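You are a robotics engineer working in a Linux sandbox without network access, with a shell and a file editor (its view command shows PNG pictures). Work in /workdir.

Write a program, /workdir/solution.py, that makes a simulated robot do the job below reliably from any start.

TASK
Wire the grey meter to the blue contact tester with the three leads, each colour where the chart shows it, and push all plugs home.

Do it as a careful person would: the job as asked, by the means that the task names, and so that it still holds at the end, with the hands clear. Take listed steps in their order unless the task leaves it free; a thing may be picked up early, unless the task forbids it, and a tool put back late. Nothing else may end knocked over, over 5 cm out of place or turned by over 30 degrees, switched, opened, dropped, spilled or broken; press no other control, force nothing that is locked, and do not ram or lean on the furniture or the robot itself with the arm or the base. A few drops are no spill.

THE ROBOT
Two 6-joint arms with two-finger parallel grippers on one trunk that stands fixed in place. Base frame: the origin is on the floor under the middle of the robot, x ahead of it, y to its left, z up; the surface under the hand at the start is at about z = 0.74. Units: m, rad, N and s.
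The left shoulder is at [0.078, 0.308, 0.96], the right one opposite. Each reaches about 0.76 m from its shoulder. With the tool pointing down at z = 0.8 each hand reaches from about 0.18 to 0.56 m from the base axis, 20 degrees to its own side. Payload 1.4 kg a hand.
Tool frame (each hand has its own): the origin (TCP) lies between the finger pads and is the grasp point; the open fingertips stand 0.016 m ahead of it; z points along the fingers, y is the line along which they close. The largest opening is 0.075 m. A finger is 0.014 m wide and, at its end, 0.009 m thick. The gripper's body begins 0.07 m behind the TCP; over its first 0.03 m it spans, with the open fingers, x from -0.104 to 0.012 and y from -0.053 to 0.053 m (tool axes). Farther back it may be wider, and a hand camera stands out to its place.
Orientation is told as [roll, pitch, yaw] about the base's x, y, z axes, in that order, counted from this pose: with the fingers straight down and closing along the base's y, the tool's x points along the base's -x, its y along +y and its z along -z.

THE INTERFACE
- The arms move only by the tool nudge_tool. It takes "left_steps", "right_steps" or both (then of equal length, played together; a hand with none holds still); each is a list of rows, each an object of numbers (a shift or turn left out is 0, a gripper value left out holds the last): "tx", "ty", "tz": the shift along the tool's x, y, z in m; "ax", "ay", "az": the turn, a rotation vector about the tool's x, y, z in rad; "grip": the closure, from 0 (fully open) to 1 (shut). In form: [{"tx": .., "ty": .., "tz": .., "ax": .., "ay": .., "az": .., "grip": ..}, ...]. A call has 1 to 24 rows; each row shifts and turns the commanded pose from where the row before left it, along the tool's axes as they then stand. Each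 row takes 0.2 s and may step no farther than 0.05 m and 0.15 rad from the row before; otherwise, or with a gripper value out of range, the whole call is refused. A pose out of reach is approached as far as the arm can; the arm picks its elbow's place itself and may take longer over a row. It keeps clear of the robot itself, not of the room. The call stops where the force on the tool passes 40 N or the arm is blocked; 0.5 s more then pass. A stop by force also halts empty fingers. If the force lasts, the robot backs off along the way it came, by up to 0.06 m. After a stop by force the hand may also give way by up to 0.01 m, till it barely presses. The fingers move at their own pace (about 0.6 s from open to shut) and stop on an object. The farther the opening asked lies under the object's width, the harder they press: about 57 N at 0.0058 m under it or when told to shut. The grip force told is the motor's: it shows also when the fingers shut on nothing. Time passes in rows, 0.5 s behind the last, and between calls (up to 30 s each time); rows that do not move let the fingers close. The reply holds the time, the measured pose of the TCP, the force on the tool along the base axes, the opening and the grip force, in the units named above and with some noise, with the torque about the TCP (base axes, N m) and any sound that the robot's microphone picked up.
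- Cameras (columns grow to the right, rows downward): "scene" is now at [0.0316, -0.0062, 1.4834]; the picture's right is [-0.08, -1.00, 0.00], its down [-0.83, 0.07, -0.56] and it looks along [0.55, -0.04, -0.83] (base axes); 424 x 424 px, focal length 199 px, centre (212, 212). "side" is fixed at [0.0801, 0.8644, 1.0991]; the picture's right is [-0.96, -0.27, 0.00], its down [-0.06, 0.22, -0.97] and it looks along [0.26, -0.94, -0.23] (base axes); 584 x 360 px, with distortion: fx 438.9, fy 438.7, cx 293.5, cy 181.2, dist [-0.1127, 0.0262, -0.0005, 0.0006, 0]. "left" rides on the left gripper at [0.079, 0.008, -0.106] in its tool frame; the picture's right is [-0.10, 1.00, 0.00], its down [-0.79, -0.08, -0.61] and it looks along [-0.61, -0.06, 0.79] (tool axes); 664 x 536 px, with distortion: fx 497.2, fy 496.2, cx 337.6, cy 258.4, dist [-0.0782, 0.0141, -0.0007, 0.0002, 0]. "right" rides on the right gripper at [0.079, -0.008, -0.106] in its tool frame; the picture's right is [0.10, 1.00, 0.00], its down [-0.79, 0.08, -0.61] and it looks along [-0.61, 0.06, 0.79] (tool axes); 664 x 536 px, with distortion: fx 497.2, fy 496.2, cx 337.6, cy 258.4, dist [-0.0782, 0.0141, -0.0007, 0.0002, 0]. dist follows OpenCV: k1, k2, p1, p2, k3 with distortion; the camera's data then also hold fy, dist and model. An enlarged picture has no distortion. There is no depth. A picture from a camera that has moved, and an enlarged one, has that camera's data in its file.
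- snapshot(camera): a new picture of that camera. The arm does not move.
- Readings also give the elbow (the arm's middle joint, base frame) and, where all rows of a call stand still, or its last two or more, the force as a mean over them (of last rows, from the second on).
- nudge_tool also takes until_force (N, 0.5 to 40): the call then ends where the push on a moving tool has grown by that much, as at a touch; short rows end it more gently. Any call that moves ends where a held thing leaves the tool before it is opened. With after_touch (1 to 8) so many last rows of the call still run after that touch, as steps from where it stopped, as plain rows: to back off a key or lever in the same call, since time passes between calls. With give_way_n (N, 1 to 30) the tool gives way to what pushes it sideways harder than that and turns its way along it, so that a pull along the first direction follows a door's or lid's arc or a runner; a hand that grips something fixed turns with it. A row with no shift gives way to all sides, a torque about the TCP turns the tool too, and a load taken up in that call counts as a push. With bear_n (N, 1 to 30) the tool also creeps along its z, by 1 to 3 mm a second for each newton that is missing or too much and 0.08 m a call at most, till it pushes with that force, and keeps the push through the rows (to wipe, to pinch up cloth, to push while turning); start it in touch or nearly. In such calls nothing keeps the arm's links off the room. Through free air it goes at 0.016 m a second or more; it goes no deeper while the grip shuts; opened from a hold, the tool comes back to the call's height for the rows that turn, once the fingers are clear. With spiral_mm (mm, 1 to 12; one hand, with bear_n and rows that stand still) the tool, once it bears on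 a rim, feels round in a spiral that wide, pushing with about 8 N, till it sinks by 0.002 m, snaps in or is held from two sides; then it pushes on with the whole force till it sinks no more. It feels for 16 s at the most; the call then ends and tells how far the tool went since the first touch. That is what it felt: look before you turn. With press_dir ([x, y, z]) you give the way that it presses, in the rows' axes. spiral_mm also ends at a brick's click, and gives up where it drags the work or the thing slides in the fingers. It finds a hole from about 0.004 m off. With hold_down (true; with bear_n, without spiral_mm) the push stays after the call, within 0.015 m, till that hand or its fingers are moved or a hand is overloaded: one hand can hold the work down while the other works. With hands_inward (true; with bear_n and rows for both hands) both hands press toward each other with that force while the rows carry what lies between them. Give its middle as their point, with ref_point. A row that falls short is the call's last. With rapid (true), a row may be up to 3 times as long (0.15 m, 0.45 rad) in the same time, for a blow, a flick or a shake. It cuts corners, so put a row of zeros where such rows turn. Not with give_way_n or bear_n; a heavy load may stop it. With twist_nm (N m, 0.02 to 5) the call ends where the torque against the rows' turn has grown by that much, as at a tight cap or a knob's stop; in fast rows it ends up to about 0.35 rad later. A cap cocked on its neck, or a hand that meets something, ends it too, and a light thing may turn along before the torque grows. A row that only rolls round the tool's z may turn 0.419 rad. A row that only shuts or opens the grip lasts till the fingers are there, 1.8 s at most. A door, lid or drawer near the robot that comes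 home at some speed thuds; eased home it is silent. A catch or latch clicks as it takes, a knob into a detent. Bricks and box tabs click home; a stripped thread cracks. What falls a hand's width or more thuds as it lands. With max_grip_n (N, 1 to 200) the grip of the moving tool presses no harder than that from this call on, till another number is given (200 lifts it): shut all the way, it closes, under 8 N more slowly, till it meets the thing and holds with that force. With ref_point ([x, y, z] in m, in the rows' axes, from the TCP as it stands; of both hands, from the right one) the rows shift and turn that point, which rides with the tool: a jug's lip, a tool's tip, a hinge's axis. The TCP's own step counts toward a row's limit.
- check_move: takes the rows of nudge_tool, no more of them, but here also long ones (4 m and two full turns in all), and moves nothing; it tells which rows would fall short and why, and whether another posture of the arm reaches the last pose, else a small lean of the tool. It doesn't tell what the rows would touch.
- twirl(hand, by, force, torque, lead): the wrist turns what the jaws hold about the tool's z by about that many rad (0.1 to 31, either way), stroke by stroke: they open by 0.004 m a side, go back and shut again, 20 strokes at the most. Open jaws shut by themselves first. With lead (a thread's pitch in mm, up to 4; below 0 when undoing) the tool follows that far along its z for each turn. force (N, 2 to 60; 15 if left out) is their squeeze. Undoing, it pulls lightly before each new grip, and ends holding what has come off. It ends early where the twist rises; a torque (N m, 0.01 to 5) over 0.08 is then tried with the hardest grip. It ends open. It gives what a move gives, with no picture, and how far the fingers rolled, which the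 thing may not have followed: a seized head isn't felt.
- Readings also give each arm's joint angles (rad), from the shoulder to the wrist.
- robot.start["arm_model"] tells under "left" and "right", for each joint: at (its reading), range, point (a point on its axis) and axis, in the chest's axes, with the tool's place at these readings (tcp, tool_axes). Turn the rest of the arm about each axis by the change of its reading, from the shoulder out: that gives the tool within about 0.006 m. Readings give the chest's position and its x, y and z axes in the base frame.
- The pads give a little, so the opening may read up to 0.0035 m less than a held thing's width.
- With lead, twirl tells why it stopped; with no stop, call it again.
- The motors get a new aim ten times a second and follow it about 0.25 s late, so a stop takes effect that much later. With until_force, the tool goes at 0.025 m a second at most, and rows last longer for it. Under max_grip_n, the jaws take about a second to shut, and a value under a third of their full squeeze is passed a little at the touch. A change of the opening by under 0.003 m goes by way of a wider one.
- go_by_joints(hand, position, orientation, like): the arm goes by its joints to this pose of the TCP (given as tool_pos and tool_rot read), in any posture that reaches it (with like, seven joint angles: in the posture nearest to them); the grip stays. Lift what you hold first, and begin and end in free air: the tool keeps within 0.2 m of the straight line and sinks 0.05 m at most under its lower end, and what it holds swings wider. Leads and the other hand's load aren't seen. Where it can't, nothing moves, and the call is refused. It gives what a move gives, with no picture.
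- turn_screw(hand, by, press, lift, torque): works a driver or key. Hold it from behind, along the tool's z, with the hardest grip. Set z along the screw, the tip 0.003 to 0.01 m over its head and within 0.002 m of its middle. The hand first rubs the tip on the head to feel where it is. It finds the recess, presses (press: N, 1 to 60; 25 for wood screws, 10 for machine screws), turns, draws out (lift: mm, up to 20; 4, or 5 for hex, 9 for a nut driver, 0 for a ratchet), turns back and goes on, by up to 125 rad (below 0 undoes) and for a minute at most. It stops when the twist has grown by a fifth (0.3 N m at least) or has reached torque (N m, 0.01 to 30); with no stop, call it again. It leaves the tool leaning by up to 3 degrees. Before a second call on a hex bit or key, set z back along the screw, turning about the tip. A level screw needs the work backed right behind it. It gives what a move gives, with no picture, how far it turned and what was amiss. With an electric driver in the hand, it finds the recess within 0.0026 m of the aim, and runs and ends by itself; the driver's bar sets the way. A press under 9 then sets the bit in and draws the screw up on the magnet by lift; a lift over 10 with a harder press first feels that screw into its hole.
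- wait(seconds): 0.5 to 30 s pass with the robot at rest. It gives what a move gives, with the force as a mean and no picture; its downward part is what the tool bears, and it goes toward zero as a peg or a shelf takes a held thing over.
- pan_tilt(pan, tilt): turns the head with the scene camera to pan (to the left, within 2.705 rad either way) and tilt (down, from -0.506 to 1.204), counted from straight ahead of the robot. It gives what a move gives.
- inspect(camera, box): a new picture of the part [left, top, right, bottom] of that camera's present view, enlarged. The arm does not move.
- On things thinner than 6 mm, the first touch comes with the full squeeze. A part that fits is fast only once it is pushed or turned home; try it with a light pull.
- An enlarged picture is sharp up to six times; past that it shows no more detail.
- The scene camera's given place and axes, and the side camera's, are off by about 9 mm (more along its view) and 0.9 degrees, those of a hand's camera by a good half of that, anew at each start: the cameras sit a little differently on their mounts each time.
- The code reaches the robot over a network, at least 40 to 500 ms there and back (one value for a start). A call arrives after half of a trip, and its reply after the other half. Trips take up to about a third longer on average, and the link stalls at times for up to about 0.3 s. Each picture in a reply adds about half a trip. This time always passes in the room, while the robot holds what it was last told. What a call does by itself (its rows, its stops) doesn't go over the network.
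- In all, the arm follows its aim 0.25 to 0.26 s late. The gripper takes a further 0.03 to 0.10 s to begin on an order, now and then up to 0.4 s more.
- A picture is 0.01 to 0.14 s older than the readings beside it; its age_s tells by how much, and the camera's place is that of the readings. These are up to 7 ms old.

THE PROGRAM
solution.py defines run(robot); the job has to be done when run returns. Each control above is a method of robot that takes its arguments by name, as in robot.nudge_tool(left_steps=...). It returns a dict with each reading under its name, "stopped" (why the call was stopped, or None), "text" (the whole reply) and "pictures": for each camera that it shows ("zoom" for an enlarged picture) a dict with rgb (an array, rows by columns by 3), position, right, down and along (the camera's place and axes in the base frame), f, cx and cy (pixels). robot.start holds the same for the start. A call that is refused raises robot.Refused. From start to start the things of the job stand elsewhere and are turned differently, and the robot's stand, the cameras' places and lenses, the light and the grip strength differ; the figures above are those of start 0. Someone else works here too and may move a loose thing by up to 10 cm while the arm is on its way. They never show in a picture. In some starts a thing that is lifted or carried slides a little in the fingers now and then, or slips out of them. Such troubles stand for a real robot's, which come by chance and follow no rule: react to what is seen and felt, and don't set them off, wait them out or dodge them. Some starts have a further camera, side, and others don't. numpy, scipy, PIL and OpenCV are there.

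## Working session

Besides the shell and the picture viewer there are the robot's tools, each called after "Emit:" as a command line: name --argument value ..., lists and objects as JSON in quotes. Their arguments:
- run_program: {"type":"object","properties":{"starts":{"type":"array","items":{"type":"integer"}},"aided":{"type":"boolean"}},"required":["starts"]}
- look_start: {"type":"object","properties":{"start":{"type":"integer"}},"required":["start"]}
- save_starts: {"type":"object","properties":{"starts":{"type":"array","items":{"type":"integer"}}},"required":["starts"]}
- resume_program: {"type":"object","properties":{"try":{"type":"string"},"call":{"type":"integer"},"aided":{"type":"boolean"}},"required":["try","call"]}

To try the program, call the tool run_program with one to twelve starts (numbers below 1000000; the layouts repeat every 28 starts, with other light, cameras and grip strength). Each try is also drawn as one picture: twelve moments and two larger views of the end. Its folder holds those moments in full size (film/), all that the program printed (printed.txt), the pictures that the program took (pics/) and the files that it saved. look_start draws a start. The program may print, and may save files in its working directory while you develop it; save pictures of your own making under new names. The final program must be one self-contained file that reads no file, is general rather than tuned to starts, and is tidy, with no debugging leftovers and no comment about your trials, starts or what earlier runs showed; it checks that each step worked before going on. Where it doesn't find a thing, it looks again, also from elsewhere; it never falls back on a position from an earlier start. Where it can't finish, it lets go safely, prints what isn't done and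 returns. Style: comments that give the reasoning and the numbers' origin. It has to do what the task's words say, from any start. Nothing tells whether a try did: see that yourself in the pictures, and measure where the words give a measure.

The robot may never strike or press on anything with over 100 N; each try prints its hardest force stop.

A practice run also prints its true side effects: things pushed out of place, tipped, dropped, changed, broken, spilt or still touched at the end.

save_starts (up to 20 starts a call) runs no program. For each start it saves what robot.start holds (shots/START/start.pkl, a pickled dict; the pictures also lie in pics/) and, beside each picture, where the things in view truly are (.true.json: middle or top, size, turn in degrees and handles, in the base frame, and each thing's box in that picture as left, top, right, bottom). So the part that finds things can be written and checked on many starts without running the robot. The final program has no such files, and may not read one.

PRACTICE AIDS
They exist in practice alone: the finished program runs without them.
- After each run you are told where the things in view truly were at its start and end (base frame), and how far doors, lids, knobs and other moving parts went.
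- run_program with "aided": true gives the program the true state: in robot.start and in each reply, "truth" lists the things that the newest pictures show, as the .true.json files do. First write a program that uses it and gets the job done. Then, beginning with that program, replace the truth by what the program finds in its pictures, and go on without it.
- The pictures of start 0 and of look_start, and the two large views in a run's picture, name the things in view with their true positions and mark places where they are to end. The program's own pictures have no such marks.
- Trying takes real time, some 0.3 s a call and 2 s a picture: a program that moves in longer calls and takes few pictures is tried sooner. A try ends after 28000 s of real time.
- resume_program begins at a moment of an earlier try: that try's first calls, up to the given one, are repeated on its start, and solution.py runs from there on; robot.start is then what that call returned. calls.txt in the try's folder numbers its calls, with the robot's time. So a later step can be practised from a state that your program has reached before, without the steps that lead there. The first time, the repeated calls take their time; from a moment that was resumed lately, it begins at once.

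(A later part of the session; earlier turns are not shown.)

```bash
cd /workdir && cat src/40_plugs.py
```

```text
# ---------------------------------------------------------------- seeing the plugs

def solid(rings, sides, longest=3 * MM):
    """Corners and edges of a convex prism with these (x, half width) rings. The edges are cut into pieces
    no longer than this, each given by its two ends and the outward normals of its two faces."""
    angles = (np.arange(sides) + 0.5) * 2 * np.pi / sides
    circle = np.c_[0 * angles, np.cos(angles), np.sin(angles)] / np.cos(np.pi / sides)
    corners = np.array([circle * half + [x, 0, 0] for x, half in rings])
    after = np.roll(corners, -1, axis=1)
    normals = unit(np.cross(corners[1:] - corners[:-1], after[:-1] - corners[:-1]))
    ends = np.tile([[[1.0, 0, 0]]], (1, sides, 1))
    faces = np.concatenate([ends, normals, -ends])
    round_edges = np.stack([corners, after, faces[:-1], faces[1:]], 2)
    long_edges = np.stack([corners[:-1], corners[1:], normals, np.roll(normals, 1, axis=1)], 2)
    pieces = []
    for start, end, *sides in np.concatenate([round_edges, long_edges]).reshape(-1, 4, 3):
        cuts = np.linspace(start, end, int(np.linalg.norm(end - start) / longest) + 2)
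        pieces += [[a, b, *sides] for a, b in zip(cuts[:-1], cuts[1:])]
    return corners.reshape(-1, 3), np.array(pieces)


REAR = -BODY - BEVEL
BODY_RINGS = [(0, FLAT), (-BODY, FLAT), (REAR, BEVEL_FLAT)]
BODY_CORNERS, BODY_EDGES = solid(BODY_RINGS, 8)
TAIL_CORNERS, TAIL_EDGES = solid([(REAR, TAIL_RADII[0]), (REAR - TAIL, TAIL_RADII[1])], 16)
LEAD_CORNERS, _ = solid([(REAR - TAIL, CABLE), (REAR - TAIL - 10 * MM, CABLE)], 8)
EDGES = np.concatenate([BODY_EDGES, TAIL_EDGES])
OF_BODY = np.arange(len(EDGES)) < len(BODY_EDGES)
FINE_EDGES = np.concatenate([solid(BODY_RINGS, 8, 1.5 * MM)[1], TAIL_EDGES])
ALONG = np.arange(-65, 15) * MM       # places along a plug, from its lead to the tip of its pin


def hull_mask(shape, *point_sets):
    mask = np.zeros(shape, np.uint8)
    for points in point_sets:
        cv2.fillConvexPoly(mask, cv2.convexHull(np.round(points * 8).astype(np.int32)), 1, shift=3)
    return mask


class Ground:
    """A picture thrown onto the level of a point, round that point, at 1 px per mm, rows along x. The boxes
    are left out with this slack, by which the camera's place may be off."""

    def __init__(self, view, middle, reach, room, arms, slack=3 * MM):
        span = np.arange(-reach, reach, MM)
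        self.eye, self.middle = view.frame[:3, 3], middle
        self.points = grid(shift(*middle), 0, span, 1, span)
        flat, self.shown = view.flatten(self.points)
        self.shown &= room.on_table(self.points) & ((self.points - self.eye) @ view.frame[:3, 2] > 0)
        for corners in room.screens(arms, slack):
            if corners[:, 2].max() < self.eye[2] or np.all((corners - self.eye) @ view.frame[:3, 2] > 0):
                self.shown &= hull_mask(self.shown.shape, self.cells(corners)[:, ::-1]) == 0
        # Most of what lies round a plug is table.
        self.table = np.median(flat[self.shown], axis=0) if self.shown.any() else np.full(3, 128.0)
        self.match = {colour: colour_match(flat, self.table, colour) * self.shown for colour in COLOURS}
        # From afar the black lead is too thin to show its hue. It is a dark line, 3 to 9 mm wide, like nothing
        # else but the shadows close beside the other leads.
        dark = cv2.morphologyEx(-np.log((flat + 8) / (self.table + 8)).max(2), cv2.MORPH_OPEN, disc(3))
        line = np.minimum(ramp(dark, 0.3, 0.6), ramp(cv2.morphologyEx(dark, cv2.MORPH_TOPHAT, disc(9)), 0.2, 0.45))
        near = cv2.dilate(np.maximum(self.match["red"], self.match["yellow"]), disc(13))
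        self.match["black"] = np.maximum(self.match["black"], line * self.shown * (near < 0.5))

    def cells(self, points):
        """(row, column) at which the camera shows these points."""
        height = self.eye[2] - self.middle[2]
        drop = np.maximum(self.eye[2] - points[..., 2:], height / 20)
        return (self.eye + (points - self.eye) * height / drop - self.points[0, 0])[..., :2] / MM

    def hides(self, point):
        return sample(self.shown.astype(np.float32), self.cells(point[None])[..., ::-1])[0] < 0.5

    def plugs(self, colour, headings=np.arange(0, 360, 10) * DEG, expected=()):
        """(score, frame) of what looks like a plug of this colour, best first."""
        own, found = self.match[colour], []
        # What is hidden, by another lead too, may or may not be the plug.
        hidden = np.clip(sum(self.match.values()) - own + ~self.shown, 0, 1 - own)
        layers = np.pad(np.dstack([own + 0.5 * hidden, own + 0.15 * hidden]), [(75, 75), (75, 75), (0, 0)])
        # 9 mm fit into a plug's body and not into a lead.
        seeds = [peak[:2] for peak in peaks(cv2.blur(own, (9, 9)) - cv2.blur(own, (41, 41)), 0.35, 22, 8)]
        for row, column in seeds + [self.cells(place).astype(int) for place in expected]:
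            window, place = layers[row:row + 151, column:column + 151], self.points[row, column]
            scores = [self.likeness(window, place, heading) for heading in headings]
            step, i, j = np.unravel_index(np.argmax(scores), np.shape(scores))
            frame = level(place + [(i - 15) * MM, (j - 15) * MM, 0], headings[step])
            found.append((np.max(scores), frame @ shift(BODY / 2)))
        found.sort(key=lambda plug: -plug[0])
        return [(score, frame) for i, (score, frame) in enumerate(found)
                if score > 0.45 and all(distance(frame, other) > 12 * MM for _, other in found[:i])]

    def likeness(self, window, place, heading):
        """How well a plug with this heading fits at each cell within 15 mm of the place. A plug is
        coloured over its body and tail and not beside or ahead of them, which tells it from a lead or
        a patch of that colour, and tells its front from its rear."""
        frame = level(place, heading) @ shift(BODY / 2)
        inner, outer = (sliding_window_view(window[..., i], (31, 31)) for i in (0, 1))

        def drawn(*solids):
            parts = [self.cells(apply(frame, part)) - self.cells(place) + 60 for part in solids]
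            return hull_mask((121, 121), *[part[:, ::-1] for part in parts])

        def mean(layer, mask):
            return layer[rows[::3], columns[::3]].sum(0) / max(len(rows[::3]), 1)
        body, whole = drawn(BODY_CORNERS), drawn(BODY_CORNERS, TAIL_CORNERS, LEAD_CORNERS)
        away = cv2.distanceTransform(1 - whole, cv2.DIST_L2, 3)
        border = (away > 1.5) & (away < 5.5) & (cv2.distanceTransform(1 - body, cv2.DIST_L2, 3) < 8)
        ahead = drawn(BODY_CORNERS + [14 * MM, 0, 0]) & (away > 3)
        tail = drawn(TAIL_CORNERS, LEAD_CORNERS) & (1 - body)
        fill = mean(inner, cv2.erode(body, np.ones((3, 3))))
        return np.minimum(fill, 0.75 * fill + 0.3 * mean(inner, tail)) - mean(outer, border) - 0.4 * mean(outer, ahead)

    def lead_at(self, colour, frames):
        """Of these frames, the one behind which 15 mm of lead of this colour lie; None if there is none."""
        line = np.arange(-15, 1)[:, None] * [MM, 0, 0]
        cells = self.cells(np.array([apply(frame, line) for frame in frames]))
        scores = sample(cv2.blur(self.match[colour], (3, 3)), cells[..., ::-1]).mean(1)
        return frames[scores.argmax()] if scores.max() > 0.25 else None

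    def lead_across(self, colour, piece, reach):
        """The frame on a lead of this colour that runs within reach (mm) beside this one; None if there is none."""
        found = self.lead_at(colour, [piece @ level([0, side * MM, 0], bend * DEG) @ shift(7 * MM)
                                      for side in range(-reach, reach + 1) for bend in range(-30, 31, 10)])
        return None if found is None else found @ shift(-7 * MM)

    def lead(self, colour, plug):
        """Frames 10 mm apart along the first 0.2 m of a plug's lead, x toward the plug."""
        frames = [plug @ shift(REAR - TAIL, 0, CABLE - FLAT)]
        while len(frames) < 20:
            frame = self.lead_at(colour, [frames[-1] @ level([0, side * MM, 0], bend * DEG)
                                          for bend in range(-40, 41, 10) for side in (0, -2, 2)])
            if frame is None:
                break
            frames.append(frame @ shift(-10 * MM))
        return frames[1:]

    def lost_ends(self, colour):
        """Where leads of this colour run out of sight: frames as if their plugs lay just beyond."""
        rim = cv2.dilate((~self.shown).astype(np.uint8), np.ones((13, 13)))
        for row, column, _ in peaks(cv2.blur(self.match[colour], (3, 3)) * rim, 0.5, 25, 6):
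            frames = [level(self.points[row, column], heading * DEG) for heading in range(0, 360, 10)]
            frames = [frame for frame in frames if self.hides(apply(frame, [20 * MM, 0, 0]))]
            frame = self.lead_at(colour, frames) if frames else None
            if frame is not None:
                yield frame @ shift(TAIL - REAR)

    def litter(self, frame, lengths, widths, but=None):
        """The share of a patch of table, with these spans (mm) in the frame, that leads and plugs cover."""
        cells = self.cells(grid(frame, 0, np.arange(*lengths) * MM, 1, np.arange(*widths) * MM))
        return sum(sample(self.match[colour], cells[..., ::-1]).mean() for colour in COLOURS if colour != but)

    def leads_at(self, plug, colour):
        """For each place along a lying plug of this colour, from 0 to 1: whether another lead lies over it, and
        whether one lies beside it where the fingers shut."""
        def others(sides, heights):
            points = np.stack(np.broadcast_arrays(ALONG[:, None], sides * MM, heights), -1)
            cells = self.cells(apply(plug, points))[..., ::-1]
            return sum(sample(self.match[other], cells) for other in COLOURS if other != colour)
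        top = np.interp(ALONG, [REAR - TAIL, REAR - MM, REAR, 0, MM], [CABLE, TAIL_RADII[0], FLAT, FLAT, CABLE])
        over = ramp(others(np.arange(-1, 2), top[:, None]).mean(1), 0.3, 0.7)
        beside = ramp(others(np.r_[-17:-6, 7:18], CABLE - FLAT).sum(1), 1, 3)
        # The grey pin would pass for a black lead, but a lead shows beside it too.
        return over * ((ALONG < -MM) | (beside[ALONG > -5 * MM].sum() > 2)), beside


def plug_marks(view, frame):
    """The pieces of edge that the camera sees of a plug at this pose: their ends in the plug's frame,
    their normals and lengths in the picture, and which of them lie on the plug's outline."""
    eye = apply(inverse(frame), view.frame[:3, 3])
    facing = (np.einsum("eij,ej->ei", EDGES[:, 2:], eye - EDGES[:, 0]) > 0).sum(1)
    ends = view.pixels(apply(frame, EDGES[:, :2]))
    middles, normals = ends.mean(1), unit(ends[:, 1] - ends[:, 0]) @ [[0, 1], [-1, 0]]
    body, tail, lead = (view.pixels(apply(frame, part)) for part in (BODY_CORNERS, TAIL_CORNERS, LEAD_CORNERS))
    centres = np.where(OF_BODY[:, None], body.mean(0), tail.mean(0))
    normals *= np.sign(((middles - centres) * normals).sum(1, keepdims=True))

    def within(part):
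        sides = ConvexHull(part).equations
        return (middles @ sides[:, :2].T + sides[:, 2]).max(1) < 1
    from_behind = eye[0] < REAR
    hidden = within(lead) | np.where(OF_BODY, within(tail) & from_behind, within(body) & (not from_behind))
    outline = (facing == 1) & ~np.where(OF_BODY, within(tail), within(body))
    # The tail is nearly round: along it only its outline shows.
    sharp = OF_BODY | (EDGES[:, 0, 0] == EDGES[:, 1, 0])
    keep = ((facing == 1) | ((facing == 2) & sharp)) & ~hidden & view.inside(middles, 6)
    return EDGES[keep, :2], normals[keep], np.linalg.norm(ends[:, 1] - ends[:, 0], axis=1)[keep], outline[keep]


def fit_plug(view, match, frame):
    """Draw a lying plug's pose onto the edges in the picture: first its outline onto the colour's border,
    then all edges onto the steepest change nearby. Returns the pose and the share of the edges that was found."""
    slack = np.array([0.15, 0.1, 0.3, 0.03, 0.03, 0.012])     # how far the given pose is trusted: 3 rad, 3 m
    first, six = frame, np.zeros(6)
    pixel = distance(frame, view.frame) / view.focal[0]
    for reach in np.array([4, 2.5, 1.2, 0.7, 0.5, 0.4]) * MM:
        pieces, normals, _, outline = plug_marks(view, frame)
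        spots = apply(frame, pieces[:, :1] + np.linspace(0.15, 0.85, 6)[:, None] * np.diff(pieces, axis=1))
        offsets = np.arange(-1.0, 1.01, 0.05) * max(reach / pixel, 2.0)
        lines = view.pixels(spots)[:, :, None] + normals[:, None, None] * offsets[:, None]
        blur = max(0.8 / (offsets[1] - offsets[0]), 1.0)
        drop = -gaussian_filter1d(sample(match, lines).mean(1), 2 * blur, order=1) * 5 * blur
        change = np.linalg.norm(gaussian_filter1d(sample(view.rgb, lines).mean(1), blur, axis=1, order=1),
                                axis=2) * 2.5 * blur
        near = np.exp(-0.5 * (offsets / offsets[-1]) ** 2)
        if reach > 0.9 * MM:
            where, height = summit(drop * near)
            weight = np.clip(height / 0.5, 0, 1) * outline
        else:
            where, height = summit(change * near)
            weight = np.clip((height - 2) / 12, 0, 1) * np.where(outline, 1, 0.6)
        weight *= (where > 1) & (where < len(offsets) - 2)
        model = pieces.mean(1)
        target = view.pixels(apply(frame, model)) + normals * np.interp(where, np.arange(41), offsets)[:, None]
        scale = max(reach / 5 / pixel, 0.4)

        def gaps(six):
            return ((view.pixels(apply(first @ twist(six), model)) - target) * normals).sum(1)

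        def misses(six):
            off = gaps(six) / scale
            return np.r_[weight * off / (1 + off ** 2) ** 0.4, six / slack]
        six = least_squares(misses, six, x_scale=[0.01] * 3 + [MM] * 3, xtol=1e-4, ftol=1e-4).x
        frame = first @ twist(six)
    found = weight * np.exp(-0.5 * (gaps(six) / max(0.15 * MM / pixel, 0.6)) ** 2)
    return frame, 0.6 * found[outline].mean() + 0.4 * found[~outline].mean() / 0.6


def lying_plug(view, grounds, colour, guess, reach, swing):
    """The pose of the plug that lies within reach (m) and swing (degrees) of the guess, near the level of one of
    the grounds; None if there is none. A right fit finds 0.55 to 0.8 of the edges. One that went astray finds under
    0.5: the strict colour may leave out a mirroring face, and the faint one may take in the plug's shadow."""
    middle, fits = guess @ shift(-BODY / 2), [(0.5, None)]
    strict, faint = (colour_match(view.rgb, grounds[0].table, colour, faint) for faint in (False, True))
    headings = heading_of(guess) + np.arange(-swing, swing + 1, 10) * DEG
    likely = [plug for ground in grounds for plug in ground.plugs(colour, headings, [ground.middle])]
    seeds = [frame for _, frame in sorted(likely, key=lambda plug: -plug[0])
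             if distance(frame @ shift(-BODY / 2), middle) < 1.5 * reach] + [guess]
    others = [shift(7 * MM), shift(-7 * MM), *(pose(turn([roll, 0, 0])) for roll in (0.3, -0.3)),
              shift(y=4 * MM), shift(y=-4 * MM)]
    for seed, match in itertools.product(seeds + [seeds[0] @ other for other in others],
                                         ((strict + faint) / 2, faint, strict)):
        frame, found = fit_plug(view, match, seed)
        # The plug's size in the picture tells its height, which the readings give to some 15 mm.
        found -= ((apply(frame, [-BODY / 2, 0, 0])[2] - guess[2, 3]) / (60 * MM)) ** 2
        trace("see", colour, eul(frame), found)
        fits.append((found, level(frame[:3, 3], heading_of(frame))))
        if found > 0.72 or sum(fit[0] > 0.62 for fit in fits) > 5:
            break
    return max(fits, key=lambda fit: fit[0])[1]


def held_marks(view, upright, roll):
    """The pieces of edge that show of a plug between the pads, rolled about its axis from this frame: their
    middles, their lengths and outward normals in the picture, their places along the plug, and how much
    lighter than the inner face the outer one shines."""
    frame = upright @ pose(turn([roll, 0, 0]))
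    ends = apply(frame, FINE_EDGES[:, :2])
    x, y, z = apply(inverse(upright), ends.mean(1)).T
    sights = unit(apply(inverse(frame), view.frame[:3, 3]) - FINE_EDGES[:, 0])
    facing = np.einsum("eij,ej->ei", FINE_EDGES[:, 2:], sights)
    ring, outline = FINE_EDGES[:, 0, 0] == FINE_EDGES[:, 1, 0], facing.min(1) < 0
    # The pads cover the sides and the lead hangs before the bottom.
    keep = (facing.max(1) > 0) & (np.abs(y) < FLAT - 0.8 * MM) & ((z > 0) | (np.abs(y) > 2.5 * MM)) \
        & (ring | outline | (x > REAR))
    middles, axis = ends[keep].mean(1), frame[:3, 3] + x[keep, None] * frame[:3, 0]
    normals = np.diff(view.pixels(ends[keep]), axis=1)[:, 0] @ [[0, 1], [-1, 0]]
    normals *= np.sign((normals * (view.pixels(middles) - view.pixels(axis))).sum(1, keepdims=True))
    # The more a face is seen edge on, the more it mirrors.
    step = np.ptp((1 - np.clip(facing, 0, 1)) ** 3, axis=1) * (ring | outline) * (x < 0.1 * MM - BODY)
    return middles, np.linalg.norm(normals, axis=1), unit(normals), x[keep], step[keep]


def edge_field(view, sigma):
    """For each pixel: the direction of a thin edge, doubled so that dark-to-light and light-to-dark are the
    same (12 grey levels count as half an edge); and the slope of blue, which only mirroring adds to a plug."""
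    down, right = np.array(np.gradient(cv2.GaussianBlur(view.rgb, (0, 0), sigma), axis=(0, 1))) * sigma * 2.5
    doubled = ((right + 1j * down) ** 2).mean(2)
    size = np.sqrt(np.abs(doubled)).astype(np.float32) + 1e-6
    thin = cv2.morphologyEx(size, cv2.MORPH_TOPHAT, disc(2 * int(2 * sigma) + 1))
    doubled *= thin / (thin + 12) / size ** 2
    slopes = np.tanh(np.dstack([right[..., 2], down[..., 2]]) / 60)
    return np.dstack([doubled.real, doubled.imag, slopes]).astype(np.float32)


def held_plug(view, guess):
    """The pose of a plug between the pads, which leave it free to slide and to pitch, and how many mm of edge
    show ahead of its shoulder. The camera sees it from behind, and its faces mirror the box, so its outline is
    of little use. First the shoulder is found, which tells place and roll; then the front edge, which tells
    the pitch; then both are refined."""
    def steps(span, step):
        return np.arange(-span, span + step / 2, step)

    def shown(points, normals):
        seen = cv2.remap(field, view.pixels(points).astype(np.float32), None, cv2.INTER_LINEAR)
        edge = (seen[..., :2] @ [1, 1j] * (normals @ [1, -1j]) ** 2).real
        return np.maximum(edge, 0), (seen[..., 2:] * normals).sum(-1)
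    pixel, pivot = distance(guess, view.frame) / view.focal[0], shift(-BODY, 0, FLAT)
    plug, roll, fits = guess, 0.0, {}
    sight = unit((guess @ pivot - view.frame)[:3, 3])
    across = unit(np.cross(sight, guess[:3, 1]))
    # Each stage: the part, the blur (mm), turns (roll, pitch, yaw; degrees) and shifts (along the line of
    # sight, sideways, up; mm) to try.
    for part, blur, turns, moves in (
            ("rear", 0.15, (np.arange(-15, 23, 7.5), [0], [0]), ([0], steps(1, 0.2), steps(7, 0.15))),
            ("rear", 0.08, (steps(4, 2), [0], [0]), (steps(6, 1), steps(0.2, 0.1), steps(0.3, 0.1))),
            ("front", 0.09, ([0], steps(21, 0.3), steps(2.4, 0.8)), ([0], [0], [0])),
            ("all", 0.06, (steps(2, 1), steps(0.3, 0.15), steps(0.4, 0.2)),
             (steps(2, 0.5), steps(0.1, 0.05), steps(0.1, 0.05)))):
        # A front edge shows 4 to 15 mm. With under 1.5 mm it is lost against the box, and the pitch stays.
        sigma, best = blur * MM / pixel, (1.5 if part == "front" else -np.inf, plug, roll)
        field = edge_field(view, sigma)
        moves = cuboid(*moves) * MM @ [sight, np.cross(across, sight), across]
        for more, pitch, yaw in cuboid(*turns) * DEG:
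            upright = plug @ pivot @ pose(turn([0, pitch, yaw])) @ inverse(pivot)
            middles, lengths, normals, xs, step = held_marks(view, upright, roll + more)
            length = np.diff(view.pixels(apply(upright @ pivot, [[0, 0, 0], [BODY, 0, 0]])), axis=0)[0, 1]
            rear = xs < 0.1 * MM - BODY
            used = {"rear": rear, "front": ~rear | (xs < REAR - 0.1 * MM), "all": rear | ~rear}[part]
            used = used & (rear | (abs(length) > 5 * sigma))
            edge, slope = shown(middles[used] + moves[:, None], normals[used])
            scores = (edge - 0.05 + 2 * (part != "front") * step[used] * slope) @ lengths[used] * pixel / MM
            scores -= 0.2 * np.abs(((plug @ pivot - guess @ pivot)[:3, 3] + moves) @ sight) / MM
            scores -= 0.1 * abs(pitch) / DEG
            # An edge of the box beyond the plug would pass for its front, if the top between were not bare.
            front, backs = used & (xs > -0.1 * MM), np.arange(4 * sigma, length - 5 * sigma, sigma) / length * BODY
            if len(backs) and front.any():
                between, _ = shown(middles[front] - backs[:, None, None] * upright[:3, 0], normals[front])
                scores -= (between @ lengths[front]).max() * pixel / MM
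            if scores.max() > best[0]:
                best = scores.max(), shift(*moves[scores.argmax()]) @ upright, roll + more
        fits[part], plug, roll = best
    return plug, fits["front"]


def covered(view, plug, colour):
    """The share of a held plug's rear end that has another hue than its own: a lead lies in front of it. In light
    and in shade, red's green and yellow's blue are under 0.4 of their red, and black's are over 0.6."""
    rear = np.vstack([BODY_CORNERS[BODY_CORNERS[:, 0] == REAR], TAIL_CORNERS])
    red, green, blue = view.rgb[hull_mask(view.rgb.shape[:2], view.pixels(apply(plug, rear))) > 0].T + 3
    return np.mean(np.select([green < 0.48 * red, blue < 0.48 * red], ["red", "yellow"], "black") != colour)


def plug_shows(view, socket, colour, table):
    """How much of this colour shows where a plug in this socket has the rear half of its body."""
    points = grid(socket, 0, np.arange(-27, -11) * MM, 1, np.arange(-10, 11) * MM)
    across = colour_match(view.flatten(points)[0], table, colour).mean(0)
    return sliding_window_view(across, 9).mean(1).max()
```

```bash
cd /workdir && sed -n 268,276p src/60_job.py; cat src/50_arm.py src/55_room.py
```

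```text
        """What it costs that this kind of step has failed at this place. Three failures rule it out."""
        total = sum(cost for frame, other, cost in self.setbacks if other == kind and distance(plug, frame) < within)
        return total if total < 9 else np.inf

    # ------------------------------------------------------------ planning

    def able(self):
        return [hand for hand in self.hands if hand.levels]

# ---------------------------------------------------------------- the arms

WIDEST = 75 * MM
# The corner of a fingertip on the camera's side, in the tool frame, and how far its highest point in
# a picture lies outside the pad. With a leaning tool this corner is the hand's lowest point.
TIP, TIP_OUTSIDE = np.array([6.5, 0, 14.5]) * MM, 1.8 * MM
# N m per rad, from the joints' give under a known push. The wrist is soft: 10 N turn it by 9 degrees.
STIFFNESS = np.array([350, 250, 350, 13, 13.5, 12])
# N: twice what a free lead and the joints' friction show, and half of what moves a box.
SNAG = 9


class Trouble(Exception):
    """A step did not work."""


class Caught(Trouble):
    """A lead is caught on the hand or on what it holds."""


class Slipped(Trouble):
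    """The robot says that the held thing has left the fingers."""


class Chain:
    """An arm's joints, from robot.start["arm_model"]: one upright axis, three parallel ones that work in
    an upright plane, and two that meet in the wrist's centre in that plane."""

    JOINTS = [0, 1, 3, 4, 5, 6]       # the third of the seven readings belongs to no joint

    def __init__(self, start, side):
        model = start["arm_model"][side]
        chest = pose(np.array(start["chest axes"]).T, start["chest position"])
        self.at, self.limits, points, axes = (np.array(model[key])[self.JOINTS]
                                              for key in ("at", "range", "point", "axis"))
        self.points, self.axes = apply(chest, points), unit(axes @ chest[:3, :3].T)
        self.tool = chest @ pose(Rotation.from_matrix(np.array(model["tool_axes"]).T).as_matrix(),
                                 model["tcp"])
        wrist = self.points[5] + self.axes[5] * (self.axes[5] @ (self.points[4] - self.points[5]))
        self.wrist = apply(inverse(self.tool), wrist)
        self.lengths = np.linalg.norm(np.diff([*self.points[1:4], wrist], axis=0), axis=1)
        # The two arms are mirror images: some of their axes point the other way.
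        across = np.cross(UP, wrist - self.points[0])
        usual = [UP, across, across, across, np.cross(across, wrist - self.points[3]), self.tool[:3, 2]]
        self.signs, self.zero = np.sign((self.axes * usual).sum(1)), 0.0
        self.zero = self.at - self.solve([self.tool])[0][0]

    def forward(self, angles):
        """The tool's pose, and a point and the direction of each axis."""
        frame, points, axes = np.eye(4), [], []
        for point, axis, angle in zip(self.points, self.axes, angles - self.at):
            points.append(apply(frame, point))
            axes.append(frame[:3, :3] @ axis)
            rotation = turn(axis * angle)
            frame = frame @ pose(rotation, point - rotation @ point)
        return frame @ self.tool, np.array(points), np.array(axes)

    def solve(self, tools):
        """For each pose: the joint angles, the least room (rad) to a joint's end, which is below 0 out of
        reach, and points along the arm from the elbow to the wrist."""
        def dot(a, b):
            return (a * b).sum(-1)
        tools, (upper, fore, last) = np.asarray(tools), self.lengths
        wrist = tools[:, :3, :3] @ self.wrist + tools[:, :3, 3]
        out = unit((wrist - self.points[0]) * [1, 1, 0])
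        side = np.cross(UP, out)
        lateral = dot(tools[:, :3, 2], side)
        down = unit(tools[:, :3, 2] - lateral[:, None] * side)
        ahead, offset = np.cross(down, side), self.points[1] - self.points[0]
        shoulder, knuckle = self.points[0] + out * np.hypot(*offset[:2]) + UP * offset[2], wrist - last * down
        span = np.linalg.norm(knuckle - shoulder, axis=1)
        bend = np.arccos(np.clip((span ** 2 - upper ** 2 - fore ** 2) / (2 * upper * fore), -1, 1))
        rise = np.arctan2((knuckle - shoulder)[:, 2], dot(knuckle - shoulder, out)) \
            + np.arctan2(fore * np.sin(bend), upper + fore * np.cos(bend))
        angles = self.zero + self.signs * np.c_[
            np.arctan2(out[:, 1], out[:, 0]), -rise, bend, rise - bend - np.arctan2(dot(down, out), -down[:, 2]),
            -np.arcsin(np.clip(lateral, -1, 1)),
            np.arctan2(dot(ahead, tools[:, :3, 1]), -dot(ahead, tools[:, :3, 0]))]
        angles = (angles + np.pi) % (2 * np.pi) - np.pi
        room = np.minimum(angles - self.limits[:, 0], self.limits[:, 1] - angles).min(1)
        elbow = shoulder + upper * (out * np.cos(rise)[:, None] + UP * np.sin(rise)[:, None])
        links = np.stack([*np.linspace(elbow, knuckle, 5), wrist], 1)
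        # Near full stretch the elbow's angle says little: count 2 mm of spare length as 0.01 rad.
        return angles, np.minimum(room, (upper + fore - span) / 0.2), links


class Hand:
    """One arm. Poses that go in and out are true ones, as far as pictures have corrected the motors'
    readings (tilt, offset) and the camera's place on the gripper (mount)."""

    def __init__(self, robot, side):
        self.robot, self.side = robot, side
        self.chain = Chain(robot.start, side)
        self.tilt, self.offset = np.eye(3), np.zeros(3)
        self.levels = {}              # tilt and offset as they were before each box, by its name
        self.snapped = False          # whether a plug was heard to snap home since this was last cleared
        self.note(robot.start)
        self.aim = self.read
        self.mount = inverse(self.read) @ View(robot.start["pictures"][side]).frame
        self.mounts, self.mount_known = [], False
        self.shut = False
        self.held = None              # the pose of a held plug in the tool frame
        self.taken = None             # the same, as it was when the fingers shut

    def note(self, reply):
        rotation = Rotation.from_euler("xyz", reply[self.side + "_tool_rot"]).as_matrix()
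        self.read = pose(rotation @ leaning(0), reply[self.side + "_tool_pos"])
        self.opening = reply[self.side + "_opening"]
        self.force = np.array(reply[self.side + "_ft_force"])
        self.snapped |= "snap" in str(reply.get("heard"))

    @property
    def pose(self):
        return self.as_true(self.read)

    def as_true(self, read):
        true = np.array(read)
        true[..., :3, :3] = self.tilt @ true[..., :3, :3]
        true[..., :3, 3] -= self.offset
        return true

    def as_read(self, true):
        read = np.array(true)
        read[..., :3, :3] = self.tilt.T @ read[..., :3, :3]
        read[..., :3, 3] += self.offset
        return read

    def level_on(self, name, seen, face):
        """Correct the readings by a box's face, which this hand has seen at one frame and which is at the other."""
        fix, tool = face[:3, :3] @ seen[:3, :3].T, self.pose[:3, 3]
        self.offset = self.offset + tool + fix @ (seen[:3, 3] - tool) - face[:3, 3]
        self.tilt = fix @ self.tilt
        self.levels[name] = self.tilt, self.offset

    def recall(self, name):
        """The joints' play shifts the readings by up to 15 mm and 4 degrees from one box to the other."""
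        self.tilt, self.offset = self.levels.get(name) or next(iter(self.levels.values()))

    def anchor(self, view, error):
        """Correct the readings and this picture, in which a known thing seems to lie off by the error."""
        self.offset = self.offset + error
        view.frame = shift(*-error) @ view.frame

    def send(self, rows, limit=None):
        guard = {} if limit is None else {"until_force": limit}
        for first in range(0, len(rows), 24):
            try:
                reply = self.robot.nudge_tool(**{self.side + "_steps": rows[first:first + 24]}, **guard)
            except self.robot.Refused as refusal:
                self.aim = self.read
                raise Trouble(f"the {self.side} arm refused a move ({refusal})") from refusal
            self.note(reply)
            if reply["stopped"] or "out of reach" in reply["text"]:
                self.aim = self.read  # the robot now aims at where the tool stands
                trace("STOP", reply["stopped"], self.force)
                if "as was asked" in str(reply["stopped"]):
                    raise Caught(f"something holds the {self.side} hand")
                if "left the tool" in str(reply["stopped"]):
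                    raise Slipped(f"the {self.side} hand has lost its hold")
                raise Trouble(f"the {self.side} arm was stopped ({reply['stopped'] or 'out of reach'})")

    def steer(self, aims, step, limit=None):
        """Lead the aim through these aims in straight legs, by rows of at most this step; with a limit (N),
        slowly and only until the push has grown by that much."""
        rows, start = [], self.aim
        for aim in aims:
            swing, way = turn_of(start[:3, :3].T @ aim[:3, :3]), aim[:3, 3] - start[:3, 3]
            count = int(max(np.linalg.norm(way) / step, np.linalg.norm(swing) / min(8 * step, 0.14))) + 1
            for i in range(count):
                along = (start[:3, :3] @ turn(swing * i / count)).T @ way
                rows.append(dict(zip(("tx", "ty", "tz", "ax", "ay", "az"),
                                     map(float, np.r_[along, swing] / count))))
            start = aim
        self.send(rows, limit)
        self.aim = start

    def move(self, *poses, step=15 * MM, limit=None):
        aims, stops = self.as_read(poses), []
        while True:
            try:
                self.steer(aims, step, limit)
                break
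            except Caught:
                # The joints' friction may pass the limit too, but not twice at the same place.
                if len(stops) > 2 or any(distance(stop, self.read) < 15 * MM for stop in stops):
                    raise
                stops.append(self.read)
                aims = aims[np.argmin([distance(aim, self.read) for aim in aims]):]
        # In free air the tool rests up to 10 mm off its aim. If more, either something holds the hand
        # or the robot has held the aim back.
        for last in (False, True):
            RES.append(eul(inverse(self.aim) @ self.read))
            if distance(self.aim, self.read) < (20 if last else 12) * MM:
                return
            trace("OFF", eul(inverse(self.aim) @ self.read), self.force)
            if np.linalg.norm(self.force) > 6:
                self.steer([self.read], step)
                raise Caught(f"something holds the {self.side} hand")
            self.aim = self.read
            if last:
                raise Trouble(f"the {self.side} arm did not get where it was sent")
            self.steer(self.as_read(poses[-1:]), step, limit)

    def nudge(self, way):
        """Shift the aim along the base axes, keeping whatever lead it has on the tool."""
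        self.steer([shift(*way) @ self.aim], 5 * MM)

    def settle(self, target, within, limit=None):
        """Joint friction leaves the tool some millimetres off its aim: work that off, unless it touches."""
        self.steer([shift(*(self.aim - self.read)[:3, 3]) @ self.as_read(target)], 10 * MM, limit)
        for _ in range(6):
            miss = target[:3, 3] - self.pose[:3, 3]
            if np.linalg.norm(miss) < within or np.linalg.norm(self.force) > 9:
                break
            self.nudge(0.7 * np.clip(miss, -4 * MM, 4 * MM))

    def lower(self, target, spare=0.5 * MM):
        """Feel for the table, which should lie this far under the hand at the target, and may lie 20 mm lower.
        Then rise by the spare; from something higher, such as a lead, just clear of it or to the target.
        Returns how much higher than expected the hand touched."""
        touch = shift(z=-spare) @ target
        self.settle(shift(z=15 * MM) @ touch, 2 * MM)
        with contextlib.suppress(Caught):
            self.settle(shift(z=3.5 * MM) @ touch, 0.7 * MM, SNAG)
        free = min(self.force[2], 2)
        for _ in range(40):
            miss = touch[:3, 3] - self.pose[:3, 3]
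            if miss[2] > 20 * MM or self.force[2] > free + 5:
                break
            self.nudge([*0.5 * miss[:2], -MM])
        high = self.pose[2, 3] - touch[2, 3]
        for _ in range(4):            # fingers that bear on the table would rub over it as they shut
            self.nudge(0.5 * MM * UP)
            if self.force[2] < free + 6:
                break
        if spare - max(high, 0) > MM:
            self.settle(shift(z=min(high, 0)) @ target, 0.7 * MM)
        return high

    def press(self, target, point, force, lead):
        """Aim so that the tool stands at the target while this point of it pushes with this force: each
        joint is sent ahead by as much as it gives under its share of the load."""
        aim = self.as_read(target)
        angles = self.chain.solve([aim])[0][0]
        tool, points, axes = self.chain.forward(angles)
        ahead = self.chain.forward(angles + np.cross(axes, point - points) @ force / STIFFNESS)[0]
        self.steer([shift(*lead) @ ahead @ inverse(tool) @ aim], 4 * MM)

    def grip(self, opening):
        self.shut = opening < 2 * CABLE
        if self.shut or abs(opening - self.opening) > 3 * MM:         # a smaller change goes by a wider opening
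            with contextlib.suppress(Trouble):                        # the opening tells what came of it
                self.send([{"grip": float(1 - opening / WIDEST)}])

    def look(self, at=None):
        """A picture of the hand's camera; enlarged to the points at, if these are given."""
        if at is None:
            reply = self.robot.snapshot(camera=self.side)
        else:
            box = View(self.robot.start["pictures"][self.side], self.pose @ self.mount).box_round(at)
            reply = self.robot.inspect(camera=self.side, box=box)
        picture = reply["pictures"][self.side if at is None else "zoom"]
        if self.side + "_tool_pos" in reply:
            self.note(reply)
        return View(picture, self.pose @ self.mount)

    def find_mount(self, view):
        """The camera sits up to a centimetre off its given place: the fingertips in its picture tell. A lead
        behind a tip may seem to lengthen it, so the place is known only once two pictures agree."""
        tips = self.tips_seen(view)
        trace("mount", self.side, None if tips is None else (TIP - tips) * 1000)
        if tips is not None:
            self.mount = shift(*(TIP - tips)) @ self.mount
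            self.mount_known = any(distance(self.mount, other) < 1.5 * MM for other in self.mounts)
            self.mounts.append(self.mount)

    def tips_seen(self, view):
        """Where the picture puts the middle between the fingertips, in the tool frame; None if they do
        not stand out. The fingers are dark wedges that point to the top of the picture."""
        light = view.rgb.max(2)
        smooth = np.log(cv2.blur(light, (3, 3)) + 5)
        y, x = np.mgrid[-14:15, -14:15]
        wedge, clear = (y > 2) & (np.abs(x) < 2 + y / 6), (np.hypot(x, y) > 5) & (y < np.abs(x) - 9)
        score = cv2.erode(smooth, clear.astype(np.uint8), borderType=cv2.BORDER_REPLICATE) \
            - cv2.dilate(smooth, wedge.astype(np.uint8), borderType=cv2.BORDER_REPLICATE)
        half, tips = self.opening / 2 + TIP_OUTSIDE, []
        for u, v in view.pixels(apply(self.pose, TIP + [[0, -half, 0], [0, half, 0]])).astype(int):
            found = peaks(score[v - 55:v + 56, u - 55:u + 56], 0.25, 1, 1)     # 55 px are 15 mm
            if not found:
                return None
            u, v = u + found[0][1] - 55, v + found[0][0] - 55
            fine = cv2.resize(light[v - 10:v + 11, u - 8:u + 9], None, fx=4, fy=4,
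                              interpolation=cv2.INTER_CUBIC)
            rows, columns = np.nonzero(fine < (np.median(fine[:16]) + np.percentile(fine, 5)) / 2)
            if len(rows) == 0:
                return None
            top = [columns[rows < rows.min() + 5].mean() + 0.5, rows.min()]
            tips.append(np.array(top) / 4 - 0.5 + [u - 8, v - 10])
        rays = view.rays(tips) @ self.pose[:3, :3]
        rays /= np.linalg.norm(rays[:, [0, 2]], axis=1, keepdims=True)
        left, right = self.mount[:3, 3] + rays * 2 * half / (rays[1, 1] - rays[0, 1])
        return (left + right) / 2 if np.abs(right - left)[[0, 2]].max() < 1.5 * MM else None


# ---------------------------------------------------------------- the room

def skin(*spans):
    """Points about 12 mm apart on a cuboid whose spans are given in mm."""
    lines = [np.linspace(low, high, int((high - low) / 12) + 2) for low, high in spans]
    points = np.array(list(itertools.product(*lines)))
    return points[np.any((points == points.min(0)) | (points == points.max(0)), axis=1)] * MM


# The hand in the tool frame, from the robot's description, from pictures and from where it touches. A
# finger widens in steps toward its root; its y counts from its pad.
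FINGER_STEPS = [((-7, 7), (0, 9), (8.3, 14.5)), ((-34.5, 7), (0, 15), (-12.8, 8.3)),
                ((-57.4, 9), (0, 24), (-35, -12.8)), ((-94, 12), (0, 28), (-70, -35))]
LEDGE = np.array([[x, 0, -12.8] for x in range(-55, -35, 2)]) * MM      # passes close over the tester's edge
FINGER = np.vstack([skin(*spans) for spans in FINGER_STEPS] + [LEDGE])
PALM = np.vstack([skin((-104, 12), (-53, 53), (-100, -70)), skin((-77, -11), (-33, 33), (-200, -100)),
                  skin((-11, 70), (-15, 15), (-135, -105)), skin((70, 102), (-25, 25), (-131, -99))])
ARM_RADII = np.array([60, 50, 45, 45, 45, 45]) * MM       # elbow, along the forearm, wrist
PLUG = cuboid((REAR - TAIL, PIN), (-FLAT, FLAT), (-FLAT, FLAT))


def hand_points(opening):
    finger = FINGER + [0, opening / 2, 0]
    return np.vstack([finger, finger * [1, -1, 1], PALM])


def arm_screens(hand):
    """The corners of the parts of an arm that may hide the table: the upper arm and each step of the fingers."""
    elbow, ball = hand.chain.solve([hand.read])[2][0, 0], cuboid(*[(-50 * MM, 50 * MM)] * 3)
    fingers = [(cuboid(*spans) * MM + [0, hand.opening / 2, 0]) * [1, side, 1]
               for spans in FINGER_STEPS for side in (1, -1)]
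    return [np.vstack([ball + hand.chain.points[0] + 0.08 * UP, ball + elbow]), *apply(hand.pose, fingers)]


def outside(points, frame, spans):
    """How far points lie outside a cuboid (at least); below 0 inside it."""
    local, (low, high) = apply(inverse(frame), points), np.transpose(spans)
    x, y, z = np.moveaxis(np.maximum(low - local, local - high), -1, 0)
    return np.maximum(np.maximum(x, y), z)


class Room:
    """What stands where, as far as it is known, and how the arms can move in it."""

    def __init__(self, hands):
        foot = ((-0.05, 0.05), (-0.05, 0.05), (0.85, 1.0))    # what each arm stands on
        self.stand = [(np.eye(4), PLATE)] + [(shift(*hand.chain.points[0][:2]), foot) for hand in hands]
        self.boxes, self.faces = {}, {}
        self.middle = None            # on the table between the boxes' fronts, x toward the chart
        self.wall = None
        self.front = None             # the table's front edge, along the middle's x
        self.seated = set()           # the jobs that are done
        self.rolls = {}               # for each job: by how much its plug goes in rolled about its pin

    def socket(self, job):
        return self.boxes[job.box] @ pose(turn([self.rolls.get(job, 0), 0, 0]), [0, SOCKET_Y[job.socket], 0])

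    def box_near(self, point):
        return min(self.boxes, key=lambda name: np.linalg.norm(self.boxes[name][:3, 3] - point))

    def on_table(self, points):
        """The table ends just behind the boxes."""
        depth, width = apply(inverse(self.middle), points)[..., 0], apply(inverse(self.wall), points)[..., 1]
        return (depth > self.front + 8 * MM) & (depth < 0.16) & (width > 3 * MM) & (width < TABLE_WIDTH + 10 * MM)

    def screens(self, hands, slack):
        """The corners of things that hide the table behind them."""
        return [corners for hand in hands for corners in arm_screens(hand)] \
            + [box_corners(name, frame, slack) for name, frame in self.boxes.items()] \
            + [apply(self.socket(job), PLUG * 1.4) for job in self.seated] \
            + [apply(frame, cuboid(*(np.array(spans) + [-10 * MM, 10 * MM]))) for frame, spans in self.stand]

    def obstacles(self):
        """(frame, spans) of everything that the arms have to keep off, except the table."""
        wide, high = (-2, 2), (-1, 2)
        found = self.stand + [(self.wall, (wide, (-1, 0), high)), (self.middle, ((0.18, 1), wide, high))]
        found += [(frame, box_spans(name)) for name, frame in self.boxes.items()]
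        found += [(self.socket(job), ((REAR - TAIL, 0), (-FLAT, FLAT), (-FLAT, FLAT))) for job in self.seated]
        return found

    def gaps(self, points):
        return np.min([outside(points, *obstacle) for obstacle in self.obstacles()], axis=0)

    def in_sight(self, eye, point):
        return self.gaps(np.linspace(point, eye, 60)[:-6]).min() > 5 * MM

    def margins(self, hand, poses, opening, held=None):
        """For each pose: the room in the joints (rad), the gap (m) between arm and obstacles, and the
        arm's height over the table."""
        def placed(frames):
            return points @ frames[:, :3, :3].transpose(0, 2, 1) + frames[:, None, :3, 3]
        poses, points = np.asarray(poses), hand_points(opening)
        if held is not None:
            points = np.vstack([points, apply(held, PLUG)])
        _, room, links = hand.chain.solve(hand.as_read(poses))
        # The robot keeps off its plate by its own readings, so the hand must be clear as read too.
        gap = np.min([self.gaps(placed(poses)).min(1), (self.gaps(links) - ARM_RADII).min(1),
                      outside(placed(hand.as_read(poses)), np.eye(4), PLATE).min(1) + 2 * MM], axis=0)
        return room, gap, placed(poses)[..., 2].min(1) - TABLE

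    def strain(self, hand, poses, opening, least=5 * MM):
        """0 where the arm can take all these poses with ease, up to 2 where it just can, else infinite."""
        if hand.chain.solve(hand.as_read(poses))[1].min() < 0.03:
            return np.inf
        room, gap, _ = (margin.min() for margin in self.margins(hand, poses, opening))
        return np.inf if gap < least else max(1 - room / 0.2, 0) + max(1 - gap / (25 * MM), 0)

    def easiest(self, hand, stations, least):
        """The stations that the hand can take, the easiest first; among equals the earlier."""
        strains = [self.strain(hand, [station], hand.opening, least) + 0.02 * i for i, station in enumerate(stations)]
        return [stations[i] for i in np.argsort(strains) if strains[i] < np.inf]

    def lookouts(self, hand, point, heading, asides=(0,)):
        """Poses in which the hand's camera shows this point of the table in the middle of the half of its
        picture that the fingers leave free, or so far aside. That is 66 degrees down when the fingers hang straight."""
        stations = []
        for swing, height, lean, aside in itertools.product(np.array([0, 25, -25, 50, -50, 90, -90, 140, -140]) * DEG,
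                                                            (0.075, 0.135), np.array([20, 0, 35]) * DEG, asides):
            eye = leaning(lean) @ hand.mount[:3, 3]
            back = (height + eye[2]) / np.tan(66 * DEG - lean) + eye[0]
            station = level(point, heading + swing) @ pose(leaning(lean), [-back, aside, height])
            if self.in_sight((station @ hand.mount)[:3, 3], point):
                stations.append(station)
        return self.easiest(hand, stations, 12 * MM)

    def way(self, hand, goal):
        """Legs of poses from the hand to the goal: straight up, across by the joints and straight down,
        at the lowest height that keeps 30 mm off everything, or as far off as the two ends are."""
        def over(end):                # drawn in by 50 mm where the arm would be at full stretch
            top = shift(z=max(height - end[2, 3], 0)) @ end
            stretched = height > end[2, 3] and hand.chain.solve(hand.as_read([top]))[1][0] < 0.01
            return shift(*stretched * 50 * MM * unit((hand.chain.points[0] - top[:3, 3]) * [1, 1, 0])) @ top
        best = (-np.inf, None)
        for height in TABLE + np.array([0, 0.07, 0.11, 0.15, 0.2, 0.26, 0.33]):
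            tops = [over(hand.pose), over(goal)]
            angles = hand.chain.solve(hand.as_read(tops))[0]
            count = int(max(distance(*tops) / 0.03, np.ptp(angles, axis=0).max() / 0.1)) + 2
            across = hand.as_true([hand.chain.forward(step)[0] for step in np.linspace(*angles, count)])
            poses = [*np.linspace(hand.pose, tops[0], 6), *across, *np.linspace(tops[1], goal, 6)]
            room, gap, heights = self.margins(hand, poses, hand.opening, hand.held)
            spare = min(gap.min() - min(gap[0], gap[-1], 30 * MM), heights[6:-6].min() - 30 * MM)
            if room.min() > min(room[0], 0) - 0.001 and spare > best[0]:
                best = spare, [[tops[0]], across[1:], [goal]], gap.min() - min(gap[0], gap[-1], 3 * MM)
                if spare > -MM:
                    break
        if best[1] is None or best[2] < -MM:
            raise Trouble(f"no free way for the {hand.side} arm")
        return best[1]

    def travel(self, hand, goal):
        """Each leg is a call of its own, because the arm cuts corners within a call."""
        for leg, step in zip(self.way(hand, goal), (25 * MM, 45 * MM, 20 * MM)):
            if len(leg) > 1 or distance(leg[0], hand.pose) > 8 * MM:
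                hand.move(*leg, step=step, limit=None if hand.held is None else SNAG)
```

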